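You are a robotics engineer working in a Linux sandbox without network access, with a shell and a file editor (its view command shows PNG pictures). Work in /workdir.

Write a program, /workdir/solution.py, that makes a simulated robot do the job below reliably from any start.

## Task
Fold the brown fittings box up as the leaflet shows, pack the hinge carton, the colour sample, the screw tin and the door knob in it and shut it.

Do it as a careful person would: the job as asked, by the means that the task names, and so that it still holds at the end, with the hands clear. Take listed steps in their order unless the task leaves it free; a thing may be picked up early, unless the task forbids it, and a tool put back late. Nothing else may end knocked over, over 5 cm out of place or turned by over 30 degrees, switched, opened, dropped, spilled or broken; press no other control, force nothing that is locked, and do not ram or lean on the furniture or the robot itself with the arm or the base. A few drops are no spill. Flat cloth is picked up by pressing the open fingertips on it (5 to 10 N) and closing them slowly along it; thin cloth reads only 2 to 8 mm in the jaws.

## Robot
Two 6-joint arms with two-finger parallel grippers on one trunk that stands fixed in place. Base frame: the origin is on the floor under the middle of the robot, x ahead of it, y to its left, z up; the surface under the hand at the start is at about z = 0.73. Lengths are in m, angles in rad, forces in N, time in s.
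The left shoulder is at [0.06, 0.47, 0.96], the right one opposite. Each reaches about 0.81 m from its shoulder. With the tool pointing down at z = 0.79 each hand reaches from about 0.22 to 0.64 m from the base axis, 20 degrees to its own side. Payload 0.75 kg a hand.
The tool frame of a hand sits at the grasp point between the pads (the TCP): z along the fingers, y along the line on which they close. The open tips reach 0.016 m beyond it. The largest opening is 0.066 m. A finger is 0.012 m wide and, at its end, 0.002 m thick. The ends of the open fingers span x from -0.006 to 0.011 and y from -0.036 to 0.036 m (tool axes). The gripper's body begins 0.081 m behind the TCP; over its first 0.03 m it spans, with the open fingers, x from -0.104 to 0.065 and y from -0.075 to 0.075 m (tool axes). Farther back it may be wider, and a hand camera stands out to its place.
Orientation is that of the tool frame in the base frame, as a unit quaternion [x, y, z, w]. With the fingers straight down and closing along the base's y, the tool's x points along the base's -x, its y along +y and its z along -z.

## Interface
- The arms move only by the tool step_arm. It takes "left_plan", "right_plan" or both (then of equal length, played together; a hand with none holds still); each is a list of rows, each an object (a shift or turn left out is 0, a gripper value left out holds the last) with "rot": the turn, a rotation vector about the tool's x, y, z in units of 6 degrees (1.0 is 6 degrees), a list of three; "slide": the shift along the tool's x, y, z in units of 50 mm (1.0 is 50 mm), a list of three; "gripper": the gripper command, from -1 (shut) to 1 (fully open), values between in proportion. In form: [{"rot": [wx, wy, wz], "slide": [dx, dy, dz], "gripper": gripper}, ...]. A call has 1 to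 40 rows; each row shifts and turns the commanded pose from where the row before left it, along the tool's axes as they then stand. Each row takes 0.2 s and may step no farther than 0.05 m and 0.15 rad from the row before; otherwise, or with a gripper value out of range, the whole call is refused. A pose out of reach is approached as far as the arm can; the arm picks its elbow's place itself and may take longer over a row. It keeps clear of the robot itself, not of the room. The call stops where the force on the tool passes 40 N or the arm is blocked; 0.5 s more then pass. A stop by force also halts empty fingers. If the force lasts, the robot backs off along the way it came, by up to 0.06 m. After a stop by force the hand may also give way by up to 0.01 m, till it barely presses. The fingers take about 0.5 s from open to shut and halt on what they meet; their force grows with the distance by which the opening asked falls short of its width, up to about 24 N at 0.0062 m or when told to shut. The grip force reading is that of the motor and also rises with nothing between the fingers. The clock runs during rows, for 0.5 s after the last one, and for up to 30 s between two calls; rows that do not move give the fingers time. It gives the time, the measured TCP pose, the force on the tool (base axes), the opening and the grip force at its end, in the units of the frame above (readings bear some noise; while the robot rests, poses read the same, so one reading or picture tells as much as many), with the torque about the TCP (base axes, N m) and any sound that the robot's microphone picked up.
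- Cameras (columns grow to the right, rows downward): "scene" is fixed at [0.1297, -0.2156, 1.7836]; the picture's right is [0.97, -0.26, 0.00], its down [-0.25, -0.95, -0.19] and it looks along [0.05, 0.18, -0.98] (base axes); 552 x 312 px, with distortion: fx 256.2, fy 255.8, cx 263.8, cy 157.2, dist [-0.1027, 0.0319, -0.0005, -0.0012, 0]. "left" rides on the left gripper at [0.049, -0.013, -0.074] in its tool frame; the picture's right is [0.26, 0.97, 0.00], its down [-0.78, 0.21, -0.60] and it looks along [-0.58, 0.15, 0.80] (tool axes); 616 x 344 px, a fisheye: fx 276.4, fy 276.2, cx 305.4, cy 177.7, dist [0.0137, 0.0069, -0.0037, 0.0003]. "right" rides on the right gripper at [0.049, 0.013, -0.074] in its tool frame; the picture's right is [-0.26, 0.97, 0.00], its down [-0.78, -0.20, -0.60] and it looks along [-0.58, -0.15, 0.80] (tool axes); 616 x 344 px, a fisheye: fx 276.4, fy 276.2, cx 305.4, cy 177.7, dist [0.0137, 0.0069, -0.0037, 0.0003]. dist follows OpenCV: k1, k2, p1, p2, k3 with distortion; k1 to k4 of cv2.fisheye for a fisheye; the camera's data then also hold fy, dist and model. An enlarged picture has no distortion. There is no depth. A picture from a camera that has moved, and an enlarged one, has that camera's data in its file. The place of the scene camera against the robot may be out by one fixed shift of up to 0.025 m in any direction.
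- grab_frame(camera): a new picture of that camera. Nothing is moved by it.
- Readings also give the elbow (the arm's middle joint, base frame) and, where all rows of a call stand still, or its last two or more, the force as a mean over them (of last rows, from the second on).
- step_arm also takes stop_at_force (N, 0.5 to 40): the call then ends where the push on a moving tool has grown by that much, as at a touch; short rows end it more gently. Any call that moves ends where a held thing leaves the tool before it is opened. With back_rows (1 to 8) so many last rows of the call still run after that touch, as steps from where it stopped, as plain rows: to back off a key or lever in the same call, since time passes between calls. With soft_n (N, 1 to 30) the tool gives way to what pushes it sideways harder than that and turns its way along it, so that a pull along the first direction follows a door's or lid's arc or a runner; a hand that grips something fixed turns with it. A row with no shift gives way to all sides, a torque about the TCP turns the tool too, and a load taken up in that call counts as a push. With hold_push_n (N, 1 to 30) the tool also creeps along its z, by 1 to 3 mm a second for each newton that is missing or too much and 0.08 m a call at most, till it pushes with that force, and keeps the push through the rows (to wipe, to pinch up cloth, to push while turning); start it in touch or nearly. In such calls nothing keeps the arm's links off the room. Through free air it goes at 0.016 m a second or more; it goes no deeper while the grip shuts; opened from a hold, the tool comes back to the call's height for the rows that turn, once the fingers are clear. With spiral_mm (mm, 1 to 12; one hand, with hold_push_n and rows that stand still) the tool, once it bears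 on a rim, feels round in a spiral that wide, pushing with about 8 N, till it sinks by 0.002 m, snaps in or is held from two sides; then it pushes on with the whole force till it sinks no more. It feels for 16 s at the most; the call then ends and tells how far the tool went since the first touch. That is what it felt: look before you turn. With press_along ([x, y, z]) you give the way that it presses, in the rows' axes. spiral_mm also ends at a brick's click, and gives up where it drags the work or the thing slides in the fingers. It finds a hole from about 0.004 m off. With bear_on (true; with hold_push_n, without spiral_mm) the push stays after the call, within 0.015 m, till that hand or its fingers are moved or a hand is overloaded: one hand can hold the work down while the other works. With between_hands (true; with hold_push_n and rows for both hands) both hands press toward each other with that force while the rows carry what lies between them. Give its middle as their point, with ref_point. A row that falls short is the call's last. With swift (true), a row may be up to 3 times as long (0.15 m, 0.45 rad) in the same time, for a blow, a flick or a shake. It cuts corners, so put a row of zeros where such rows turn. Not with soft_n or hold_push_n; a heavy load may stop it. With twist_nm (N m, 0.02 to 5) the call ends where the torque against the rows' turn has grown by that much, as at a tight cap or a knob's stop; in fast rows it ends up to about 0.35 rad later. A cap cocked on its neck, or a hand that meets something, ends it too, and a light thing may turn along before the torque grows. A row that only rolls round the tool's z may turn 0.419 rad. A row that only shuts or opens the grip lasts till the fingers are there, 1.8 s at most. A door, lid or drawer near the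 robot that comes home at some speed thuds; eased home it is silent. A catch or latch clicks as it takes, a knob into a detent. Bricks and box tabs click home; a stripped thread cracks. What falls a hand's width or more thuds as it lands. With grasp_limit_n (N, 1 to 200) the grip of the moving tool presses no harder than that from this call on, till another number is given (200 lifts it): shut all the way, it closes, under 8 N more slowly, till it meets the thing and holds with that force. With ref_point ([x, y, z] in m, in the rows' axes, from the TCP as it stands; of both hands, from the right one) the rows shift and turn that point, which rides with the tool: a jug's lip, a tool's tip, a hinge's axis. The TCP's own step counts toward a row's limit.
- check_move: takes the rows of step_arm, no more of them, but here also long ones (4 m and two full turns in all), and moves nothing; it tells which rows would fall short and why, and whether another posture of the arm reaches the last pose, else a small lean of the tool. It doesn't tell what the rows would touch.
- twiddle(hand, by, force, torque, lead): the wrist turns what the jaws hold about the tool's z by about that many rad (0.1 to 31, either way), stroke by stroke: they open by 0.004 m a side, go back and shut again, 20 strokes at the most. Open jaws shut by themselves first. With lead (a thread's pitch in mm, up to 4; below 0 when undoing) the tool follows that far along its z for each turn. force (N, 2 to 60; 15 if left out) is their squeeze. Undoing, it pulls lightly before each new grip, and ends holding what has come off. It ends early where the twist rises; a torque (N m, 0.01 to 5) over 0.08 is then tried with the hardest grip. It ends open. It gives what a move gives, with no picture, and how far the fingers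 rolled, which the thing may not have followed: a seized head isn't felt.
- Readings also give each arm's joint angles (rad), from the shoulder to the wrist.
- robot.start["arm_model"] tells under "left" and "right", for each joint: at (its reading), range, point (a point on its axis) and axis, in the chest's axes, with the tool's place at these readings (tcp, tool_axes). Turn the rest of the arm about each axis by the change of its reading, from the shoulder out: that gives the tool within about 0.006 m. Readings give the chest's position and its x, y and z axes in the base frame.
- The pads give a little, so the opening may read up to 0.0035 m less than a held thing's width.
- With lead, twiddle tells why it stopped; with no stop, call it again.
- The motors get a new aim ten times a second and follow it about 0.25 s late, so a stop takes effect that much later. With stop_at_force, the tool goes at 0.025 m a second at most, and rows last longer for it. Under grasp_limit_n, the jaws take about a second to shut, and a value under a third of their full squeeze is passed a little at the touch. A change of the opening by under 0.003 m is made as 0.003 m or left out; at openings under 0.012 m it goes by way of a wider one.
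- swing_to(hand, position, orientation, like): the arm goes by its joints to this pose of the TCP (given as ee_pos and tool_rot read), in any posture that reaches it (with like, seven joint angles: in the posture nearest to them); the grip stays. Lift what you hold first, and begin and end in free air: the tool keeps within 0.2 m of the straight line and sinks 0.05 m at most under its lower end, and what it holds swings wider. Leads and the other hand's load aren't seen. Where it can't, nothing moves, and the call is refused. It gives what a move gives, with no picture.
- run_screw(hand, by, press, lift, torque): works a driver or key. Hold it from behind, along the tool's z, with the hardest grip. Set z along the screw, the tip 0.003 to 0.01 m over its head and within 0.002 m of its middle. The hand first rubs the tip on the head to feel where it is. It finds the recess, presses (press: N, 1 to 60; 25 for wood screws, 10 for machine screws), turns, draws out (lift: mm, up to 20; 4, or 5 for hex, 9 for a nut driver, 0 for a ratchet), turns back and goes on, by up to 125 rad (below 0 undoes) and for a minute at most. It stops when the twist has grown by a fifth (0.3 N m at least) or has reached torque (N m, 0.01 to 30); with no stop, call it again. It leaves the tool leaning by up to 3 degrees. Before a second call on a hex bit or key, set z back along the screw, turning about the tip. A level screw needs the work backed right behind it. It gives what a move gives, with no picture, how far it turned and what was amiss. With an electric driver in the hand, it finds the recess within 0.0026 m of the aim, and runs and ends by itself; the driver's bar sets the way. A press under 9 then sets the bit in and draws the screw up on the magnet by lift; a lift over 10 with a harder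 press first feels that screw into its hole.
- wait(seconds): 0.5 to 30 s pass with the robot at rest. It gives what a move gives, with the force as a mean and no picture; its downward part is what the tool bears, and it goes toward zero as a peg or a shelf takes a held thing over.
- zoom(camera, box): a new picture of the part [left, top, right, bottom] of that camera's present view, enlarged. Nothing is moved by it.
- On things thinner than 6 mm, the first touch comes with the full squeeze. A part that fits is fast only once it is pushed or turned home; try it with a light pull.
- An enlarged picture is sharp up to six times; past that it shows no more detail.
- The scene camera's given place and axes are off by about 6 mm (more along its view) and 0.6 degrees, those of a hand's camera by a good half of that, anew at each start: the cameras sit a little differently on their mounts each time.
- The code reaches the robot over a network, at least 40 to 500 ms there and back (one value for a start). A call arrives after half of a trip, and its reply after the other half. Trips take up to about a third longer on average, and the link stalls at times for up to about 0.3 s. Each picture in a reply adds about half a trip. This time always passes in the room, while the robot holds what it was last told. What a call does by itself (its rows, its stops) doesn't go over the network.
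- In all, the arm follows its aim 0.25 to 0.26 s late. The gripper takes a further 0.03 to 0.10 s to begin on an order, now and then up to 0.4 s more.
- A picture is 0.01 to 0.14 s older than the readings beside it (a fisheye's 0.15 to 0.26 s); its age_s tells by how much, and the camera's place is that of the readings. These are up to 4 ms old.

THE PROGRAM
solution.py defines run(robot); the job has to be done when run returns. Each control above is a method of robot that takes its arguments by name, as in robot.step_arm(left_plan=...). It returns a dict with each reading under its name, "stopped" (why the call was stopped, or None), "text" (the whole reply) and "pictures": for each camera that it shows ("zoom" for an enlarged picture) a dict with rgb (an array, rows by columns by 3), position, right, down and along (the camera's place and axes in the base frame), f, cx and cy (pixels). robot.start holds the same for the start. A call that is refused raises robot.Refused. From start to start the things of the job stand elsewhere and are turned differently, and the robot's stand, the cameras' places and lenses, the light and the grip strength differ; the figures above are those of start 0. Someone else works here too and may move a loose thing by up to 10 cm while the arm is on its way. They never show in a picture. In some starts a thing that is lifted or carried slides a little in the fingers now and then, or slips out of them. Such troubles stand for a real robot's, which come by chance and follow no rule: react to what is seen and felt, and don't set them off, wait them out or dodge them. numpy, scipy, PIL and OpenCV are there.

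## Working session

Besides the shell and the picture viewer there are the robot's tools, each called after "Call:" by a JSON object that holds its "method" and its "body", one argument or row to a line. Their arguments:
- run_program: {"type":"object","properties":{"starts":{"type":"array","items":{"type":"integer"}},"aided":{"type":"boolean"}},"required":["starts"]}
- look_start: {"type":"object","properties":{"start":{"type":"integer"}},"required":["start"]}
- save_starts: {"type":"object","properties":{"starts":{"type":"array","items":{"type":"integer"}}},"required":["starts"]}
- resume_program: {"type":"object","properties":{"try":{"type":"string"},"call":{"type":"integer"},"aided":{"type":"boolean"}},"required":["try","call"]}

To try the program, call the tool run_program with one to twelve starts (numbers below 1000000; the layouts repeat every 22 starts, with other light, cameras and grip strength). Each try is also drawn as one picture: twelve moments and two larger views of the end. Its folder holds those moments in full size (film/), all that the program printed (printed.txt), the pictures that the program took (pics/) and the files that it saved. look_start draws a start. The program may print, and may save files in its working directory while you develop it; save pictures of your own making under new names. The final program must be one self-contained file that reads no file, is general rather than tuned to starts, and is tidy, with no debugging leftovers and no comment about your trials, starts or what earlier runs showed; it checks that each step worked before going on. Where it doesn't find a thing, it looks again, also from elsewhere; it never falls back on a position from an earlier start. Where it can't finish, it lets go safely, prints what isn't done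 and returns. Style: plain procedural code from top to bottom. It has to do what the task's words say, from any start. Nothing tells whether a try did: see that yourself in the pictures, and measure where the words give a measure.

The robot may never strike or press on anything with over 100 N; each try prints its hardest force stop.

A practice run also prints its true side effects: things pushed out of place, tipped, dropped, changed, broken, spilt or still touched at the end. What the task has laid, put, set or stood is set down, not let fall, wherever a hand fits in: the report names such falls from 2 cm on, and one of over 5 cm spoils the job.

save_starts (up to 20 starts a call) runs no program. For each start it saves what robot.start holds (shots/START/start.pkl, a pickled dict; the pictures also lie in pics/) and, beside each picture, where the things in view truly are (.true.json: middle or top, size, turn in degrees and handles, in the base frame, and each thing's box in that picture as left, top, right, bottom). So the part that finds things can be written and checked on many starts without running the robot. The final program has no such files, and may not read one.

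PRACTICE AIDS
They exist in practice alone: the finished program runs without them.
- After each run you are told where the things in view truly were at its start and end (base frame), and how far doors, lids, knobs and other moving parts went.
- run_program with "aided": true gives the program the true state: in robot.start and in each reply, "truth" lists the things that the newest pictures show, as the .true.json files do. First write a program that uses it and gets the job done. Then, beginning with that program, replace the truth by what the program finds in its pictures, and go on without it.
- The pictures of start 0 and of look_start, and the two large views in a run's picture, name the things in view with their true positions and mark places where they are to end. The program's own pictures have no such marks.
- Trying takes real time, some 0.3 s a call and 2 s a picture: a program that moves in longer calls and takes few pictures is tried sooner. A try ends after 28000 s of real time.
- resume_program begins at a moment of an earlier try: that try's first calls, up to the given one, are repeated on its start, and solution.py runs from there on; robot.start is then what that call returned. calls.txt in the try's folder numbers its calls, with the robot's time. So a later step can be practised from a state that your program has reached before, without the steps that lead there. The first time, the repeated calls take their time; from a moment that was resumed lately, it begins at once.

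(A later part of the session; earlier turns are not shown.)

```bash
cd /workdir && for s in 223 226 230; do echo == $s; cat runs/106_start$s/printed.txt; done; grep -n "^def " solution.py | sed -n 1,200p
```

```text
== 223
a move was stopped: stopped in row 5 (right hand): the held thing left the tool; the commanded pose is now the measured one; looking again
== 226
the colour sample is not where it was put; looking again
the colour sample is not where it was; looking again
the colour sample is not where it was; looking again
the colour sample is not where it was; looking again
the colour sample is not where it was; looking again
the colour sample is not where it was; looking again
the colour sample is not where it was; looking again
== 230
a move was stopped: stopped in row 6 (right hand): the held thing left the tool; the commanded pose is now the measured one; looking again
30:def sin(angle):
34:def cos(angle):
38:def length(vector):
42:def unit(vector):
47:def dot(a, b):
51:def wrapped(angle, period=360):
55:def steps(first, last, count):
60:def rotation(vector):
64:def rotation_vector(matrix):
68:def turn(axis, angle):
72:def frame(z, x):
79:def level(heading):
83:def heading_of(vector):
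95:def blank_panels():
126:def carried_by(name):
131:def panel_frames(angles):
142:def spot(name, u, v, angles=None, depth=CARD / 2):
148:def angle_of(*creases):
152:def assume(angles):
156:def is_tray():
161:def box_axes(box=BOX):
166:def from_box(points, box=BOX):
170:def to_box(points, box=BOX):
174:def outlines(box):
201:def side_of(hand):
205:def shoulder(hand):
209:def about_y(angle):
214:def about_z(angle):
219:def links(hand, q):
232:def forward(hand, q):
236:def to_wrist(hand, pose):
240:def inverse(hand, pose, near=None):
255:def call(control, **arguments):
264:def reading(hand, what):
268:def joints(hand):
272:def opening(hand):
276:def actual(hand):
281:def aim(hand):
286:def restart_from_here(hand, width):
293:def motor_command(hand, pose):
315:def row_to(hand, pose):
325:def in_rows(first, way, pace, turning, closing):
344:def plans_for(rows, first, last):
349:def move(ways, pace=35, turning=8, closing=30, still=0, carrying=False, **options):
382:def settle(hand):
396:def wait(seconds):
400:def grip(hand, width, closing=10, still=2, **options):
408:def end_of(hand):
413:def hand_at(end):
417:def other(hand):
421:def pointing(z, x):
426:def spun(R, axis, angle):
431:def upright(hand, pitch, roll=0):
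437:def across(tilt, pitch=0):
442:def natural(hand, point):
447:def at(point, R, part=TIP, width=None, force=NO_FORCE):
452:def fingertip(R, toward, width):
457:def lowest_corner(R):
462:def whereabouts(hand, part=TIP):
467:def above(pose, rise):
471:def backed(pose, distance):
475:def pressing(pose, force):
479:def within_reach(hand, pose):
488:def clearance(pose):
493:def raised(hand, pose, height):
498:def route(hand, goal, height=110):
516:def awkwardness(hand, pose):
527:def project(picture, points):
542:def sampled(image, pixels, outside=0.0):
547:def given_camera(data):
553:def hand_camera(hand, q, offsets, mount):
558:def arm_spheres(hand, q, width, fingers_only=False):
572:def behind_robot(picture, points):
581:def as_picture(camera, data):
600:def take(camera):
604:def zoom_on(points, margin):
615:def plane_grid(middle, radius, cell):
621:def shadow_mask(picture, polygons, middle, radius, cell):
631:def grown(mask, cells):
635:def mean_under(image, mask):
645:def flat_map():
656:def panel_at(flat):
661:def rim_samples():
681:def first_hits(rotations, shifts, eye, points):
691:def visible_edges(picture, box, names):
721:def edge_strength(picture, edges, reach):
741:def agreement(pictures, box, names, play=0):
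757:def edge_equations(picture, box, names, creases, reach):
784:def fit_model(pictures, box, names, creases, reaches, box_play, camera_play):
810:def search_box(picture, box, radius, turns):
831:def learn_colours(picture, box):
844:def merit(pictures, box, names):
850:def matches(pictures, box, names):
854:def scan_creases(pictures, box, ranges, names):
862:def unworked(groups):
867:def interpreted(pictures, guess, groups, slack=1):
879:def find_again(pictures, groups):
890:def overview(margin):
894:def look(*groups, hands=HANDS, scene=None):
922:def begin(robot):
934:def stand_aside(choice=0):
950:def in_sight(distance):
955:def align_scene_camera(picture):
963:def find_blank():
981:def sighting(hand, first):
996:def adjust_arms(sightings, box, mounts):
1023:def calibration_pose(hand, u, v, distance, tilt, sway, twist):
1029:def calibrate():
1066:def is_round(size):
1070:def ways_to_rest(name):
1076:def footprint(centre, heading, size):
1083:def likeness(colours, kind):
1094:def search_item(picture, name, size, middle, radius, cell):
1115:def spot_item(picture, name, middle, radius, fallen=False):
1128:def view_from_above(middle):
1136:def survey(names):
1161:def work_place():
1167:def on_the_way(goal, share):
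1172:def room_left(points):
1181:def half_size(name):
1185:def obstacles(name):
1192:def crowding(pose, points):
1201:def grasp_pose(centre, heading, tilt, floor=TABLE):
1207:def plan_carry(name, goal, goal_headings, floor, most_tilt):
1222:def free_height(hand):
1228:def holds(hand, name):
1234:def pick_up(name, hand, heading, tilt):
1256:def set_down(name, hand, pose):
1273:def bare_table(picture, grid):
1281:def free_spot(name):
1300:def carry(name, hand, heading, tilt, pose):
1317:def park(name, goal):
1321:def let_go():
1332:def recover(trouble):
1337:def lay_flat(name):
1355:def retrieve(name):
1369:def clear_the_way():
1383:def resting(hand):
1389:def rest(*hands):
1393:def inspect(*groups):
1405:def approach(poses):
1410:def come_close(poses):
1424:def out_of_place():
1431:def dragging(hand, goal, share, down=0, pull=0):
1439:def drag_blank(goal):
1462:def holding(hand, u, v, pitch, roll):
1467:def hold_down(hand, pose, force):
1472:def lift_off(*hands):
1476:def behind_side(s, angle, ahead=0, push=0, down=0):
1483:def outer_corner(R, s):
1487:def touch_table(s):
1496:def take_up(s):
1512:def press_side_over(s):
1534:def raise_side(s):
1547:def fold_side(s):
1560:def on_ear(hand, s, angle, flipped, width, rise=0):
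1568:def wrist_twist(hand, poses):
1577:def fold_ear(s, e):
1597:def on_near_side(width, rise=0):
1601:def under_front(angle, radius, tilt):
1608:def raise_front():
1624:def hold_behind_front(hand, pose):
1630:def levering(front, lean, width, radius=41, gap=0):
1637:def bend_wall_top():
1652:def jaws(lower, upper, u=0, pitch=0):
1658:def roll_front_over():
1679:def press_tabs_home():
1695:def slope(angle):
1700:def on_lid(back, lid, along, flap=0, beyond=0):
1705:def tipped(point, angle):
1710:def on_front_wall(width, tip=0, rise=0):
1714:def on_flap(back, lid, flap, width, beyond=22, tip=0, lean=0):
1719:def grip_front_wall():
1727:def leave_front_wall():
1731:def carry_box():
1743:def raise_back():
1767:def on_wing(s, angle, flip, width, back=0, radius=32, lean=15):
1776:def astride_wing(s, angle, flip, back=0, gap=0):
1782:def turn_wing(s):
1797:def fold_wing(s):
1816:def fold_flap():
1835:def in_box(name):
1840:def pack(name):
1860:def against_front(hand, v, z):
1865:def under_lid(back, lid, along, tilt, width, gap=0):
1872:def astride_hinge(lid):
1878:def lid_face(lid, short_by, flap=0, beyond=0):
1883:def astride_flap(lid, share):
1888:def bring_lid_over():
1907:def shut_lid():
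1939:def is_covered():
1943:def bring_to_work_place():
1955:def fold(creases, least, groups, step, *arguments):
1969:def lock_front():
1973:def close_up():
1977:def fold_box():
1995:def pack_box():
2008:def shut_box():
2012:def run(robot):
```

View /workdir/runs/106_start226/film.png

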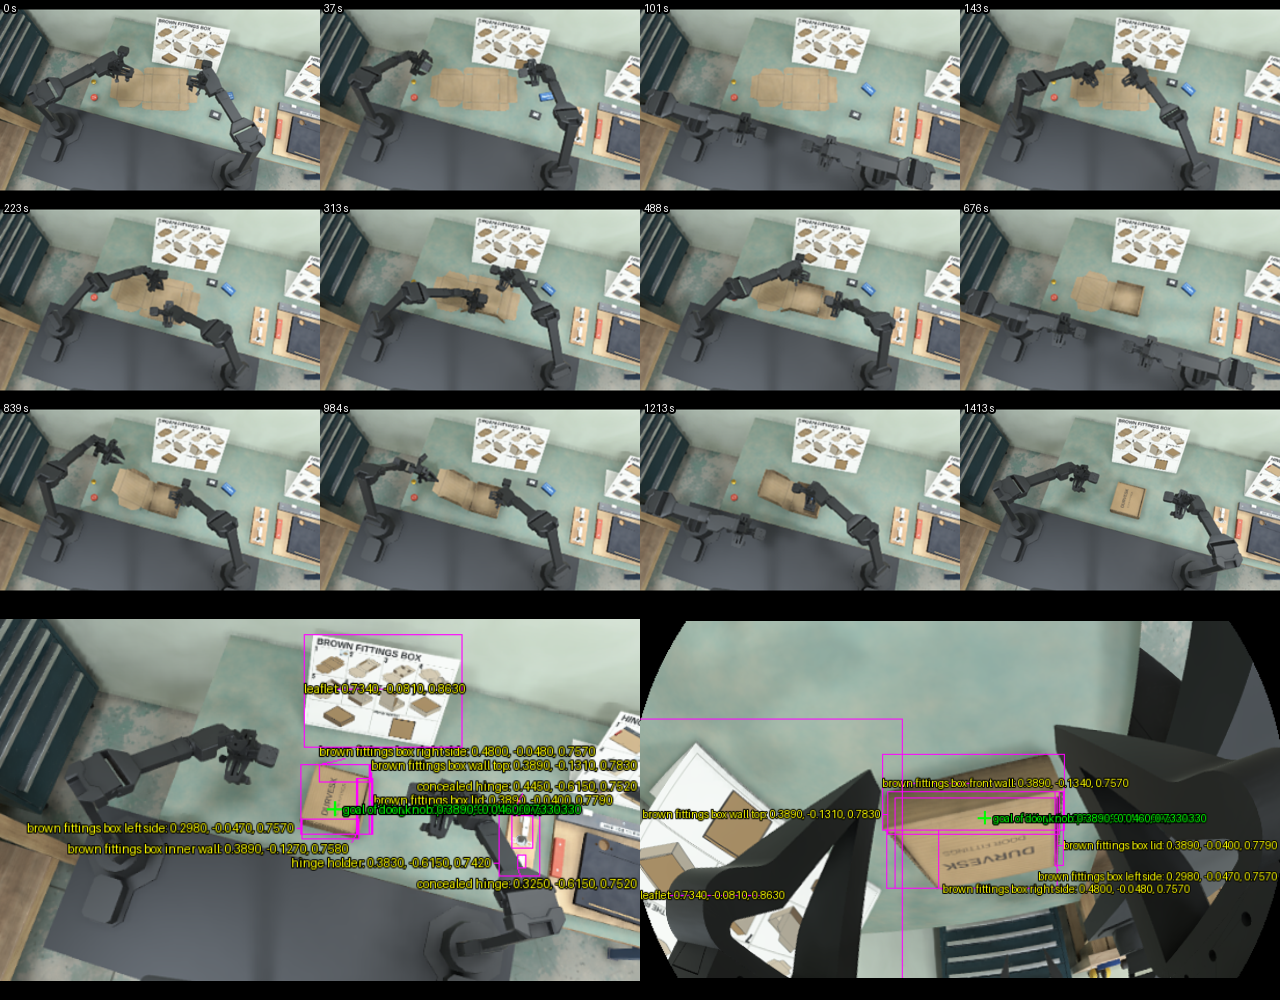

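```bash
cd /workdir && sed -n 1055,1380p solution.py
```

```text
# Size, colour, gripping force, and the place in the box: away from the robot and toward its left.
Item = namedtuple("Item", "size colour force place")
ITEMS = {"hinge carton": Item((82, 46, 23), "blue", 10, (36, -25)),
         "colour sample": Item((66, 44, 18), "black", 10, (-36, -32)),
         "screw tin": Item((43, 43, 21), "red", 12, (-36, 36)),
         "door knob": Item((30, 30, 23), "brass", 12, (36, 42))}

# Where a thing is, and its length, width and height as it rests there.
Place = namedtuple("Place", "centre heading size")


def is_round(size):
    return size[0] == size[1]


def ways_to_rest(name):
    """The sizes of a thing that lies flat and, unless it is round, that stands on its edge or on its end."""
    long, wide, high = flat = ITEMS[name].size
    return [flat] if is_round(flat) else [flat, (long, high, wide), (wide, high, long)]


def footprint(centre, heading, size):
    if is_round(size):
        return centre + np.array([level(a) for a in range(0, 360, 20)]) * size[0] / 2
    corners = np.array([(1, 1, 0), (-1, 1, 0), (-1, -1, 0), (1, -1, 0)]) * size / 2
    return centre + corners @ turn(UP, -heading)


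def likeness(colours, kind):
    """From 0 to 1, how far each of the colours is of the kind."""
    red, green, blue = cv2.split(colours)
    warm, yellow = (red - green) / (red + green + 8), (green - blue) / (green + blue + 8)
    cold = (blue - red) / (blue + red + 8)
    light = np.log(colours.mean(2) + 8)
    measure = {"blue": (cold - 0.08) / 0.12, "red": (warm - yellow - 0.08) / 0.1, "brass": (yellow - warm - 0.18) / 0.1,
               "black": np.minimum((np.percentile(light, 75) - light - 0.2) / 0.25, (0.2 - np.abs(cold)) / 0.06)}
    return np.clip(measure[kind], 0, 1)


def search_item(picture, name, size, middle, radius, cell):
    """How well a thing matches the picture at its best within a radius of a point, and its place there."""
    middle, window = np.array([*middle[:2], TABLE + size[2] / 2]), 75
    grid = plane_grid(middle, radius + window, cell)
    like = likeness(sampled(picture["colour"], project(picture, grid)), ITEMS[name].colour)
    allowed = (length(grid - middle) <= radius) & (grid[..., 0] > 190) & ~behind_robot(picture, grid)
    best = -1.0, Place(middle, 0.0, size)
    for heading in [0] if is_round(size) else np.arange(0, 180, 3 * cell):
        layers = [footprint(middle + UP * size[2] * t, heading, size) for t in np.linspace(-0.5, 0.5, 9)]
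        mask = shadow_mask(picture, layers, middle, window, cell)
        rim = mask & grown(1 - mask, 9 / cell)
        score = mean_under(like, rim) - mean_under(like, grown(mask, 9 / cell) - mask)
        if ITEMS[name].colour == "black":  # it bears a white label
            label = shadow_mask(picture, [middle + (layers[-1] - middle) * (0.35, 0.35, 1)], middle, window, cell)
            score -= 0.3 * mean_under(like, label)
        score = np.where(allowed, score, -1)
        if score.max() > best[0]:
            best = score.max(), Place(grid.reshape(-1, 3)[score.argmax()], float(heading), size)
    return best


def spot_item(picture, name, middle, radius, fallen=False):
    """Notes in PLACES where the picture shows the thing, if it does. Unless it has fallen, it lies flat."""
    found = []
    for size in ways_to_rest(name) if fallen else [ITEMS[name].size]:
        rough = search_item(picture, name, size, middle, radius, 3)[1]
        found.append(search_item(picture, name, size, rough.centre, 12, 1))
    score, place = max(found, key=lambda match: match[0])
    seen = score > (0.2 if is_round(place.size) else 0.45)
    if seen:
        PLACES[name] = place
    return seen


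def view_from_above(middle):
    """A picture from the nearer hand, held high over a place on the table."""
    hand = HANDS[int(middle[1] < 0)]
    R = natural(hand, middle)
    move({hand: route(hand, raised(hand, Pose(middle - R @ in_sight(400), R, OPEN), 260), 260)}, still=2)
    return take(hand)


def survey(names):
    """Looks for things all over the table: with the scene camera, then from elsewhere with the hands'."""
    stand_aside()
    missing = list(names)
    for y in (300, -370, 0):
        middle = WORK_MIDDLE + y * V
        picture = zoom_on(middle[None], 300) if missing else None
        missing = [name for name in missing if not spot_item(picture, name, middle, 310)]
    for y, x in itertools.product((400, 150, -150, -450), (330, 550)):
        if missing:
            middle = np.array([x, y, TABLE])
            picture = view_from_above(middle)
            missing = [name for name in missing if not spot_item(picture, name, middle, 220)]
            stand_aside()
    if missing:
        raise RuntimeError(f"not to be found: {', '.join(missing)}")


# ---------------------------------------------------------------- carrying things

HAND_BLOCKS = np.array([[-120, -75, -145, 68, 75, -70], [-28, -63, -70, 28, 63, -35], [-15, -47, -35, 15, 47, 16]])
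HANDS_ROOM = np.array([(-75, 350, 0), (-160, 60, 0), (-160, -60, 0), (160, -60, 0), (160, 60, 0), (110, 350, 0)])
FROM_ABOVE = {"position": WORK_MIDDLE + 1e6 * UP}


def work_place():
    """The box as it lies best for both hands."""
    sign = np.sign(sin(BOX["heading"]))
    return {**BOX, "centre": np.array([392, 36 * sign, TABLE]), "heading": 92 * sign}


def on_the_way(goal, share):
    return {**BOX, "centre": BOX["centre"] + share * (goal["centre"] - BOX["centre"]),
            "heading": BOX["heading"] + share * wrapped(goal["heading"] - BOX["heading"])}


def room_left(points):
    """How far points lie from the part of the table that the box and the hands will sweep."""
    goal = work_place()
    polygons = [outline for share in np.linspace(0, 1, 15) for outline in outlines(on_the_way(goal, share))]
    mask = shadow_mask(FROM_ABOVE, polygons + [from_box(HANDS_ROOM, goal)], WORK_MIDDLE, 700, 5)
    cells = np.clip(np.round((points - WORK_MIDDLE)[..., :2] / 5 + 140), 0, 280).astype(int)
    return 5 * cv2.distanceTransform(1 - mask, cv2.DIST_L2, 5)[cells[..., 1], cells[..., 0]]


def half_size(name):
    return length(footprint(np.zeros(3), 0, ITEMS[name].size)).max()


def obstacles(name):
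    """Points on the raised panels of the box and on the other things."""
    corners = [np.linspace(outline, np.roll(outline, 1, axis=0), 8).reshape(-1, 3) for outline in outlines(BOX)]
    points = np.vstack(corners + [footprint(*PLACES[thing]) for thing in PLACES if thing != name])
    return points[points[:, 2] > TABLE + 8]


def crowding(pose, points):
    """Grows from 0 as the open hand comes near any of the points or the table, or reaches beyond the work."""
    local = ((points - pose.p) @ pose.R)[:, None]
    outside = np.maximum(HAND_BLOCKS[:, :3] - local, local - HAND_BLOCKS[:, 3:]).max(2)
    body = HAND_CORNERS @ pose.R.T + pose.p
    return (max(0, 15 - outside.min(initial=15)) / 8 + max(0, TABLE + 35 - body[:, 2].min()) / 4
            + max(0, body[:, 0].max() - 650) / 40)


def grasp_pose(centre, heading, tilt, floor=TABLE):
    """Jaws round a thing, closing across the heading and leaning along it."""
    R = frame(level(heading) * sin(tilt) - UP * cos(tilt), level(heading))
    return Pose(np.array([*centre[:2], floor + 4 + 6 * (abs(sin(tilt)) + cos(tilt))]) - 10 * R[:, 2], R)


def plan_carry(name, goal, goal_headings, floor, most_tilt):
    """The hand, its heading and tilt at the thing, and its pose at the goal that are least awkward."""
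    centre, heading, size = PLACES[name]
    points, plans = obstacles(name), []
    for hand, tilt in itertools.product(HANDS, range(-most_tilt, most_tilt + 1, 5)):
        picks = {h: grasp_pose(centre, h, tilt) for h in heading + np.arange(0, 360, 20 if is_round(size) else 180)}
        costs = {h: awkwardness(hand, pose) + crowding(pose, points) + abs(inverse(hand, pose)[5]) / 20
                 for h, pose in picks.items()}
        best = min(costs, key=costs.get)
        for pose in (grasp_pose(goal, h, tilt, floor) for h in goal_headings):
            cost = awkwardness(hand, pose) + abs(inverse(hand, pose)[5]) / 20 + abs(tilt) / 50
            plans.append((costs[best] + cost + (floor == TABLE) * crowding(pose, points), hand, best, tilt, pose))
    return min(plans, key=lambda plan: plan[0])[1:]


def free_height(hand):
    """The height at which a hand passes over its end of the box."""
    names = carried_by("back wall") if end_of(hand) < 0 else ["far side", "near side", "inner wall"]
    return 45 + max(outline[:, 2].max() - TABLE for name, outline in zip(NAMES, outlines(BOX)) if name in names)


def holds(hand, name):
    """Whether the jaws stand as wide as the thing. A round thing may be held any way up."""
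    size = ITEMS[name].size
    return (10 if is_round(size) else size[1] - 7) < opening(hand) < size[1] + 5


def pick_up(name, hand, heading, tilt):
    """Comes down on the thing, looking on the way, and grips it. False if it has to be planned anew."""
    for distance in (110, 45):
        before = PLACES[name]
        pose = within_reach(hand, backed(grasp_pose(before.centre, heading, tilt), distance))._replace(width=OPEN)
        move({hand: route(hand, pose, max(100, free_height(hand))) if distance > 100 else [pose]}, still=2)
        if not spot_item(take(hand), name, before.centre, 130):
            raise RuntimeError(f"the {name} is not where it was")
        turned = wrapped(PLACES[name].heading - before.heading, 180)
        if length(PLACES[name].centre - before.centre) > 25 or abs(turned) > 15:
            return False
        heading += turned
    pose = within_reach(hand, grasp_pose(PLACES[name].centre, heading, tilt))
    move({hand: [backed(pose, 26)]}, pace=15, grasp_limit_n=ITEMS[name].force)
    settle(hand)
    move({hand: [pose]}, pace=7)
    grip(hand, 0, closing=OPEN, still=6)
    if not holds(hand, name):
        raise RuntimeError(f"the {name} was missed")
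    return True


def set_down(name, hand, pose):
    """Carries the thing to the pose, lets go of it there and looks whether it stays."""
    height = free_height(hand)
    way = route(hand, within_reach(hand, above(pose, 60)), height)
    for part in (way[:1], way[1:], [above(pose, 12)]):
        move({hand: part}, pace=25, carrying=True)
        if not holds(hand, name):
            raise RuntimeError(f"the {name} slipped out of the fingers")
    settle(hand)
    move({hand: [pose._replace(force=-2 * UP)]}, pace=4, still=1)
    grip(hand, min(OPEN, opening(hand) + 11), closing=5)
    move({hand: [above(pose, 60), within_reach(hand, backed(pose, 110))._replace(width=OPEN)]}, pace=20, still=2)
    goal = pose.p + 10 * pose.R[:, 2]
    if not spot_item(take(hand), name, goal, 30):
        raise RuntimeError(f"the {name} is not where it was put")


def bare_table(picture, grid):
    """Where in the grid the picture shows nothing but the table."""
    pixels = project(picture, grid)
    light, brown = sampled(picture["light"], pixels), sampled(picture["brown"], pixels)
    bare = (np.abs(brown - CAMERA[picture["camera"]]["table"]) < 0.08) & (light > 0) & ~behind_robot(picture, grid)
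    return bare & (np.abs(light - np.median(light[bare] if bare.any() else 0)) < 0.3)


def free_spot(name):
    """The nearest bare place for a thing that is within easy reach and out of the way of the work."""
    centre, size = PLACES[name].centre, half_size(name)
    others = [PLACES[thing].centre for thing in PLACES if thing != name]
    middle = np.array([450, 330 * np.sign(centre[1]), TABLE])
    grid = plane_grid(middle, 260, 5)
    stand_aside()
    bare = bare_table(zoom_on(middle[None], 260), grid) | bare_table(view_from_above(middle), grid)
    bare |= length(grid - centre) < size + 15
    disc = np.uint8(length(plane_grid(np.zeros(3), size + 15, 5)) < size + 15)
    known = [point[1] for point in (*others, centre, *np.vstack(outlines(BOX)))]
    x, y = grid[..., 0], grid[..., 1]
    shortfalls = (size + 25 - room_left(grid), size + 65 - np.min([length(grid - p) for p in others], axis=0),
                  np.hypot(x - 60, np.abs(y) - 470) - 570, 3 * (min(345, centre[0]) - x), x - 590,
                  y - max(320, *known), min(-420, *known) - y, 100 * (0.95 - mean_under(np.float32(bare), disc)))
    cost = np.maximum(0, shortfalls).sum(0) + length(grid - centre) / 30
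    return grid.reshape(-1, 3)[cost.argmin()]


def carry(name, hand, heading, tilt, pose):
    """Takes a thing to the pose and tells whether it did. If something is in the way there, it is put back."""
    if not pick_up(name, hand, heading, tilt):
        return False
    origin = aim(hand)
    try:
        set_down(name, hand, pose)
    except RuntimeError:
        if aim(hand).width == 0:
            PLACES[name] = PLACES[name]._replace(centre=actual(hand).p)
            if holds(hand, name):
                set_down(name, hand, origin)
        raise
    move({hand: [raised(hand, aim(hand), 100)]})
    return True


def park(name, goal):
    carry(name, *plan_carry(name, goal, range(0, 360, 30), TABLE, 45))


def let_go():
    """Eases off, opens both hands a little where they are and lifts them clear."""
    for distance in (50, 20, 0):
        with contextlib.suppress(RuntimeError):
            move({hand: [aim(hand)._replace(force=NO_FORCE), above(actual(hand), 2)] for hand in HANDS}, pace=6)
            widths = {hand: min(OPEN, opening(hand) + 12) for hand in HANDS}
            move({hand: [aim(hand)._replace(width=width)] for hand, width in widths.items()}, closing=6, still=2)
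            clear = {hand: within_reach(hand, backed(aim(hand), distance)) for hand in HANDS}
            return move({hand: [pose, raised(hand, pose, 120)] for hand, pose in clear.items()}, pace=15)


def recover(trouble):
    print(f"{trouble}; looking again")
    let_go()


def lay_flat(name):
    """Tips a thing that stands on its edge over, with shut fingertips against its top."""
    centre, heading, (_, thin, high) = PLACES[name]
    points, plans = obstacles(name), []
    for hand, push, facing in itertools.product(HANDS, (heading + 90, heading - 90), (heading, heading + 180)):
        R, landing = frame(-UP, level(facing)), centre + (thin + high) / 2 * level(push)
        way = [within_reach(hand, Pose(centre + ahead * level(push) + (high / 2 + rise) * UP, R, 0))
               for ahead, rise in ((-thin / 2 - 20, 1), (-thin / 2 - 4, 1), (thin / 2 + 12, 11))]
        cost = sum(awkwardness(hand, pose) + crowding(pose, points) for pose in way)
        cost += length(landing - WORK_MIDDLE) / 100 - length(points - landing).min(initial=60) / 8
        plans.append((cost, hand, way))
    _, hand, way = min(plans, key=lambda plan: plan[0])
    move({hand: route(hand, above(way[0], 50), max(110, free_height(hand)))}, grasp_limit_n=FULL_GRIP)
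    move({hand: way[:1]}, pace=15)
    settle(hand)
    move({hand: way[1:] + [above(way[-1], 20)]}, pace=5)


def retrieve(name):
    """Looks for a thing round the place where it was last known, then all over the table, and has it lie flat."""
    for _ in range(5):
        stand_aside()
        last = np.array([*PLACES[name].centre[:2], TABLE])
        scene = zoom_on(last[None], 200)
        if not any(spot_item(picture, name, last, 150, fallen=True) for picture in (view_from_above(last), scene)):
            survey([name])
        if PLACES[name].size == ITEMS[name].size:
            return stand_aside()
        lay_flat(name)
    raise RuntimeError(f"the {name} does not come to lie flat")


def clear_the_way():
    """Sets aside whatever lies where the box is to be folded, as far as there is a better place for it."""
    for name in list(ITEMS) * 4:
        room = room_left(PLACES[name].centre)
        if room < half_size(name) + 12 and room_left(goal := free_spot(name)) > room + 8:
            try:
                park(name, goal)
            except RuntimeError as trouble:
                recover(trouble)
                retrieve(name)
```

```bash
cd /workdir && sed -n 1828,1860p solution.py; sed -n 1936,2026p solution.py; ls runs/106_start226/pics | grep png | sort -n | tail -90 | tr '\n' ' '
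```

```text
          + [on_flap(33, 0, 62, 30, 24), on_flap(33, 0, 62, 30, 80)]}, closing=10)
    assume({"back wall": 33, "lid": 0, "flap": 60})
    leave_front_wall()


# ---------------------------------------------------------------- packing and shutting

def in_box(name):
    u, v, _ = to_box(PLACES[name].centre)
    return abs(u) < 80 and -75 < v < 70


def pack(name):
    """Sets a thing down in the box and tells whether it did.

    A thing that only a leaning hand can reach is first brought nearer. One that has fallen into the box is taken up
    and set down anew, if there is room for the fingers.
    """
    u, leftward = ITEMS[name].place
    goal = from_box((u, leftward * end_of("left"), 0))
    hand, heading, tilt, pose = plan_carry(name, goal, (BOX["heading"], BOX["heading"] + 180), TABLE + CARD, 15)
    grasp = grasp_pose(PLACES[name].centre, heading, tilt)
    if in_box(name) and crowding(grasp, obstacles(name)) > 1.8:
        return True
    if awkwardness(hand, grasp) > 2:
        park(name, free_spot(name))
    elif carry(name, hand, heading, tilt, pose):
        inspect()
        return in_box(name)
    return False


def against_front(hand, v, z):

# ---------------------------------------------------------------- the job

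def is_covered():
    return angle_of("back wall", "lid") > 125


def bring_to_work_place():
    for _ in range(5):
        if is_covered() or not out_of_place():
            return
        if is_tray():
            carry_box()
        else:
            clear_the_way()
            drag_blank(work_place())
    raise RuntimeError("the box cannot be brought within reach of both hands")


def fold(creases, least, groups, step, *arguments):
    """Takes a step, again if need be, till the creases are seen to stand at least at the angle."""
    for _ in range(6):
        if angle_of(*creases) < least:
            try:
                bring_to_work_place()
                step(*arguments)
            except RuntimeError as trouble:
                recover(trouble)
            inspect(*groups)
    if angle_of(*creases) < least:
        raise RuntimeError(f"the {creases[-1]} does not stay folded")


def lock_front():
    (press_tabs_home if is_tray() else roll_front_over)()


def close_up():
    (shut_lid if angle_of("flap") > 45 or is_covered() else fold_flap)()


def fold_box():
    for s in (-1, 1):
        side, *ears = carried_by(f"{SIDES[s]} side")
        fold([side], 82, [{side: (0, 96)}] + [{ear: (-46, 4)} for ear in ears], fold_side, s)
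    for e, s in itertools.product(ENDS, SIDES):
        ear = f"{SIDES[s]} {ENDS[e]} ear"
        fold([ear], 78, [{ear: (-46, 96)}], fold_ear, s, e)
    fold(["front wall"], 22, [{"front wall": (0, 92)}], raise_front)
    fold(["wall top"], 20, [{"front wall": (8, 72), "wall top": (0, 80)}], bend_wall_top)
    fold(["wall top"], 82, [{"front wall": (22, 92)}], lock_front)
    assume({"front wall": 90})
    fold(["back wall"], 22, [{"back wall": (0, 70), "lid": (-8, 12)}], raise_back)
    for s in SIDES:
        wing = f"{SIDES[s]} wing"
        fold([wing], 90, [{"back wall": (15, 60)}, {wing: (0, 120)}], fold_wing, s)
    fold(["flap"], 45, [{"back wall": (15, 60)}, {"flap": (0, 100)}], fold_flap)


def pack_box():
    for name in ITEMS:
        for _ in range(7):
            try:
                if pack(name):
                    break
            except RuntimeError as trouble:
                recover(trouble)
                retrieve(name)
        if not in_box(name):
            raise RuntimeError(f"the {name} is not in the box")


def shut_box():
    fold(["back wall", "lid"], 173, [{"back wall": (12, 92), "lid": (0, 100)}, {"flap": (-20, 100)}], close_up)


def run(robot):
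    begin(robot)
    undone = ["folding the box", "packing it", "shutting it"]
    try:
        calibrate()
        survey(ITEMS)
        clear_the_way()
        fold_box()
        undone.remove("folding the box")
        pack_box()
        undone.remove("packing it")
        shut_box()
    except (RuntimeError, robot.Refused) as trouble:
        print(f"Not done: {', '.join(undone)}; {trouble}.")
        let_go()
627_left.png 628_right.png 639_zoom.png 642_left.png 643_right.png 646_zoom.png 647_left.png 648_right.png 673_zoom.png 676_left.png 677_right.png 681_zoom.png 682_left.png 683_right.png 694_zoom.png 695_left.png 708_zoom.png 709_left.png 721_zoom.png 724_left.png 725_right.png 729_zoom.png 730_left.png 731_right.png 740_zoom.png 741_left.png 753_zoom.png 754_left.png 769_zoom.png 772_left.png 773_right.png 776_zoom.png 777_left.png 778_right.png 801_zoom.png 804_left.png 805_right.png 808_right.png 811_right.png 839_right.png 844_zoom.png 847_left.png 848_right.png 851_right.png 854_right.png 879_right.png 889_zoom.png 892_right.png 895_zoom.png 896_zoom.png 897_zoom.png 902_right.png 911_zoom.png 914_right.png 919_right.png 929_zoom.png 932_right.png 937_right.png 946_zoom.png 949_right.png 954_right.png 963_zoom.png 966_right.png 972_right.png 981_zoom.png 984_right.png 989_right.png 998_zoom.png 1001_right.png 1006_left.png 1009_left.png 1033_left.png 1038_zoom.png 1041_left.png 1042_right.png 1045_left.png 1048_left.png 1077_left.png 1082_zoom.png 1086_left.png 1087_right.png 1090_zoom.png 1091_left.png 1092_right.png 1103_zoom.png 1104_left.png 1105_right.png 1129_zoom.png 1132_left.png 1133_right.png 
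```

```bash
cd /workdir && cat > /tmp/sheet.py <<'E'
import sys
from PIL import Image, ImageDraw
d=sys.argv[1]; names=sys.argv[3:]; cols=int(sys.argv[2])
W=1500//cols; H=int(W*0.6)
rows=(len(names)+cols-1)//cols
im=Image.new('RGB',(W*cols,H*rows))
for i,n in enumerate(names):
    p=Image.open(f'{d}/pics/{n}.png').convert('RGB'); p.thumbnail((W,H))
    ImageDraw.Draw(p).text((3,3),n,fill=(255,255,0))
    im.paste(p,(i%cols*W,i//cols*H))
im.save('/workdir/view/a.png')
E
python3 /tmp/sheet.py runs/106_start226 3 854_right 879_right 889_zoom 892_right 896_zoom 902_right 919_right 1001_right 1033_left 1038_zoom 1077_left 1082_zoom
```

```text
(no output)
```

View /workdir/view/a.png

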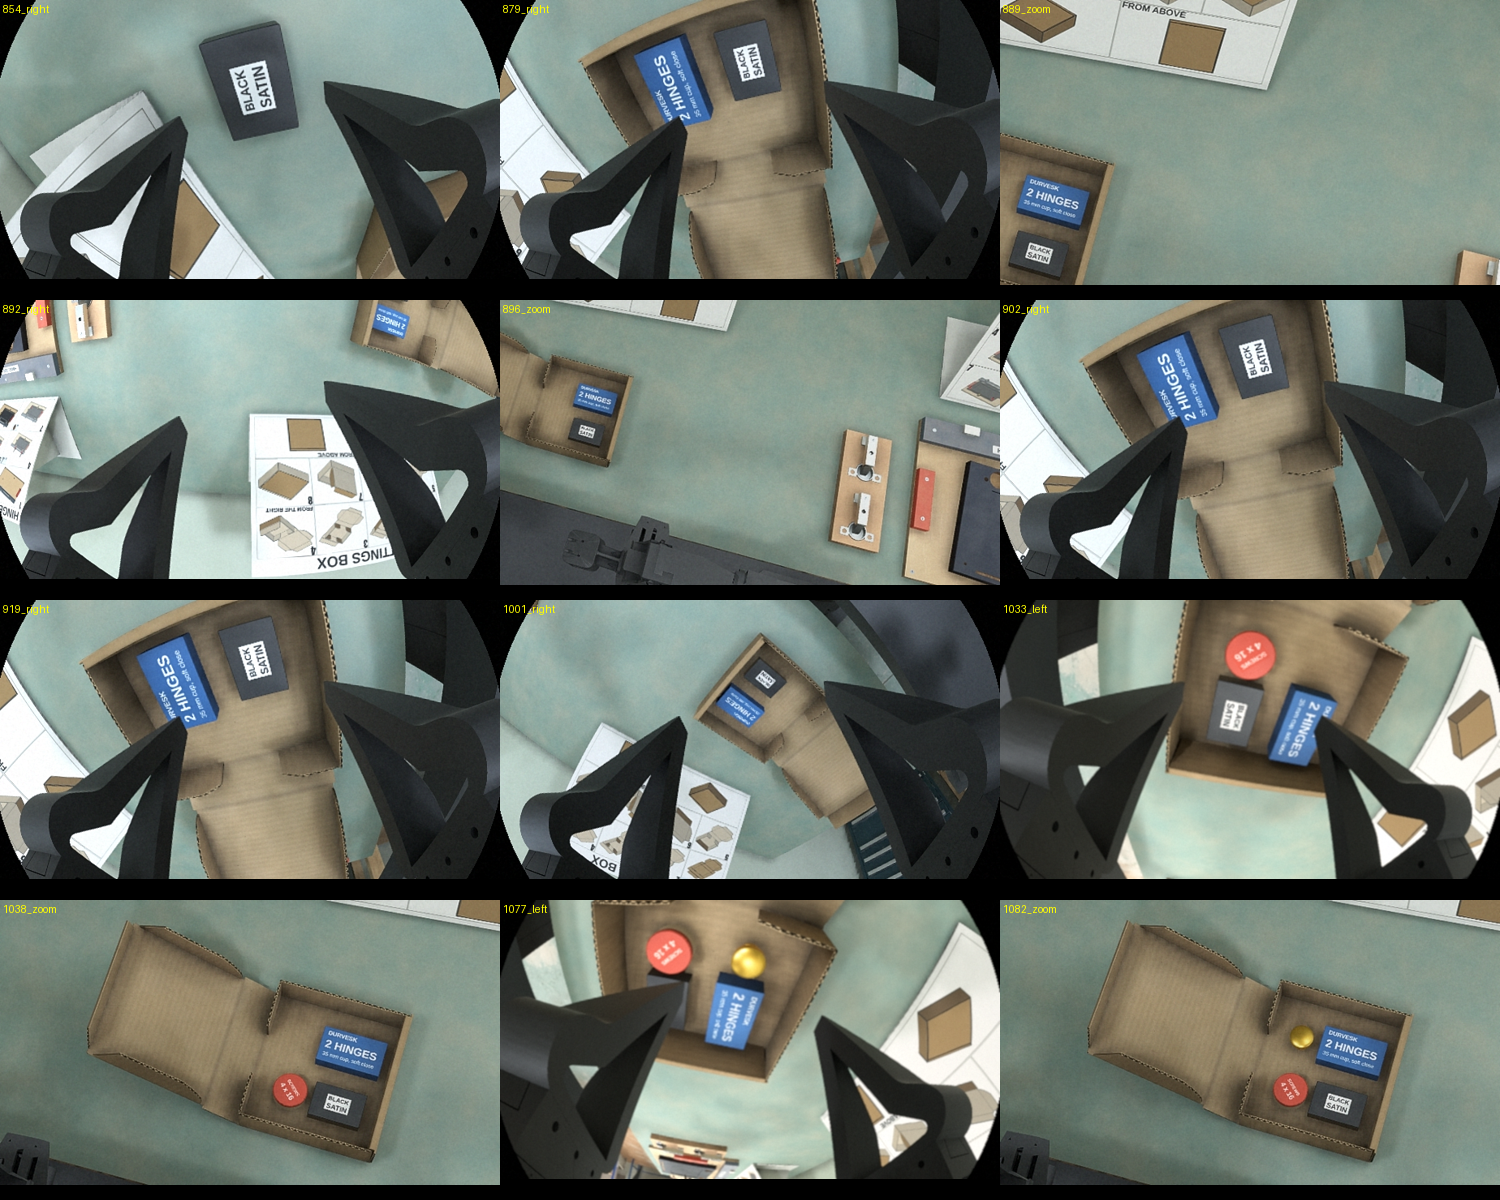

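```bash
cd /workdir && cat > /tmp/packed.py <<'E'
import sys,glob,os,numpy as np
from PIL import Image, ImageDraw
dirs=sorted(sum([glob.glob(f'/workdir/runs/{r}_start*') for r in sys.argv[1:]],[]))
cols=5; W=310;H=200
im=Image.new('RGB',(W*cols,H*((len(dirs)+cols-1)//cols)))
for i,d in enumerate(dirs):
    z=sorted(glob.glob(d+'/pics/*_zoom.png'),key=lambda p:int(os.path.basename(p).split('_')[0]))[-12:]
    best=None;areas=[]
    for p in z:
        a=np.asarray(Image.open(p).convert('RGB')).astype(float)
        blue=((a[...,2]-a[...,0])/(a[...,2]+a[...,0]+8)>0.3)&(a[...,2]>70)
        red=((a[...,0]-a[...,1])/(a[...,1]+a[...,0]+8)>0.3)&(a[...,0]>90)
        if blue.sum()<300 or red.sum()<100: continue
        by,bx=np.median(np.argwhere(blue),axis=0); ry,rx=np.median(np.argwhere(red),axis=0)
        if np.hypot(by-ry,bx-rx)<0.3*a.shape[1]: best=(p,(bx+rx)/2,(by+ry)/2)
    p,x,y=best
    q=Image.open(p).convert('RGB'); w=q.width*0.26
    q=q.crop((int(x-w),int(y-w*H/W),int(x+w),int(y+w*H/W))).resize((W,H))
    ImageDraw.Draw(q).text((3,3),d[-3:]+' '+os.path.basename(p),fill=(255,255,0))
    im.paste(q,(i%cols*W,i//cols*H))
im.save('/workdir/view/a.png')
E
python3 /tmp/packed.py 105 106
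```

```text
(no output)
```

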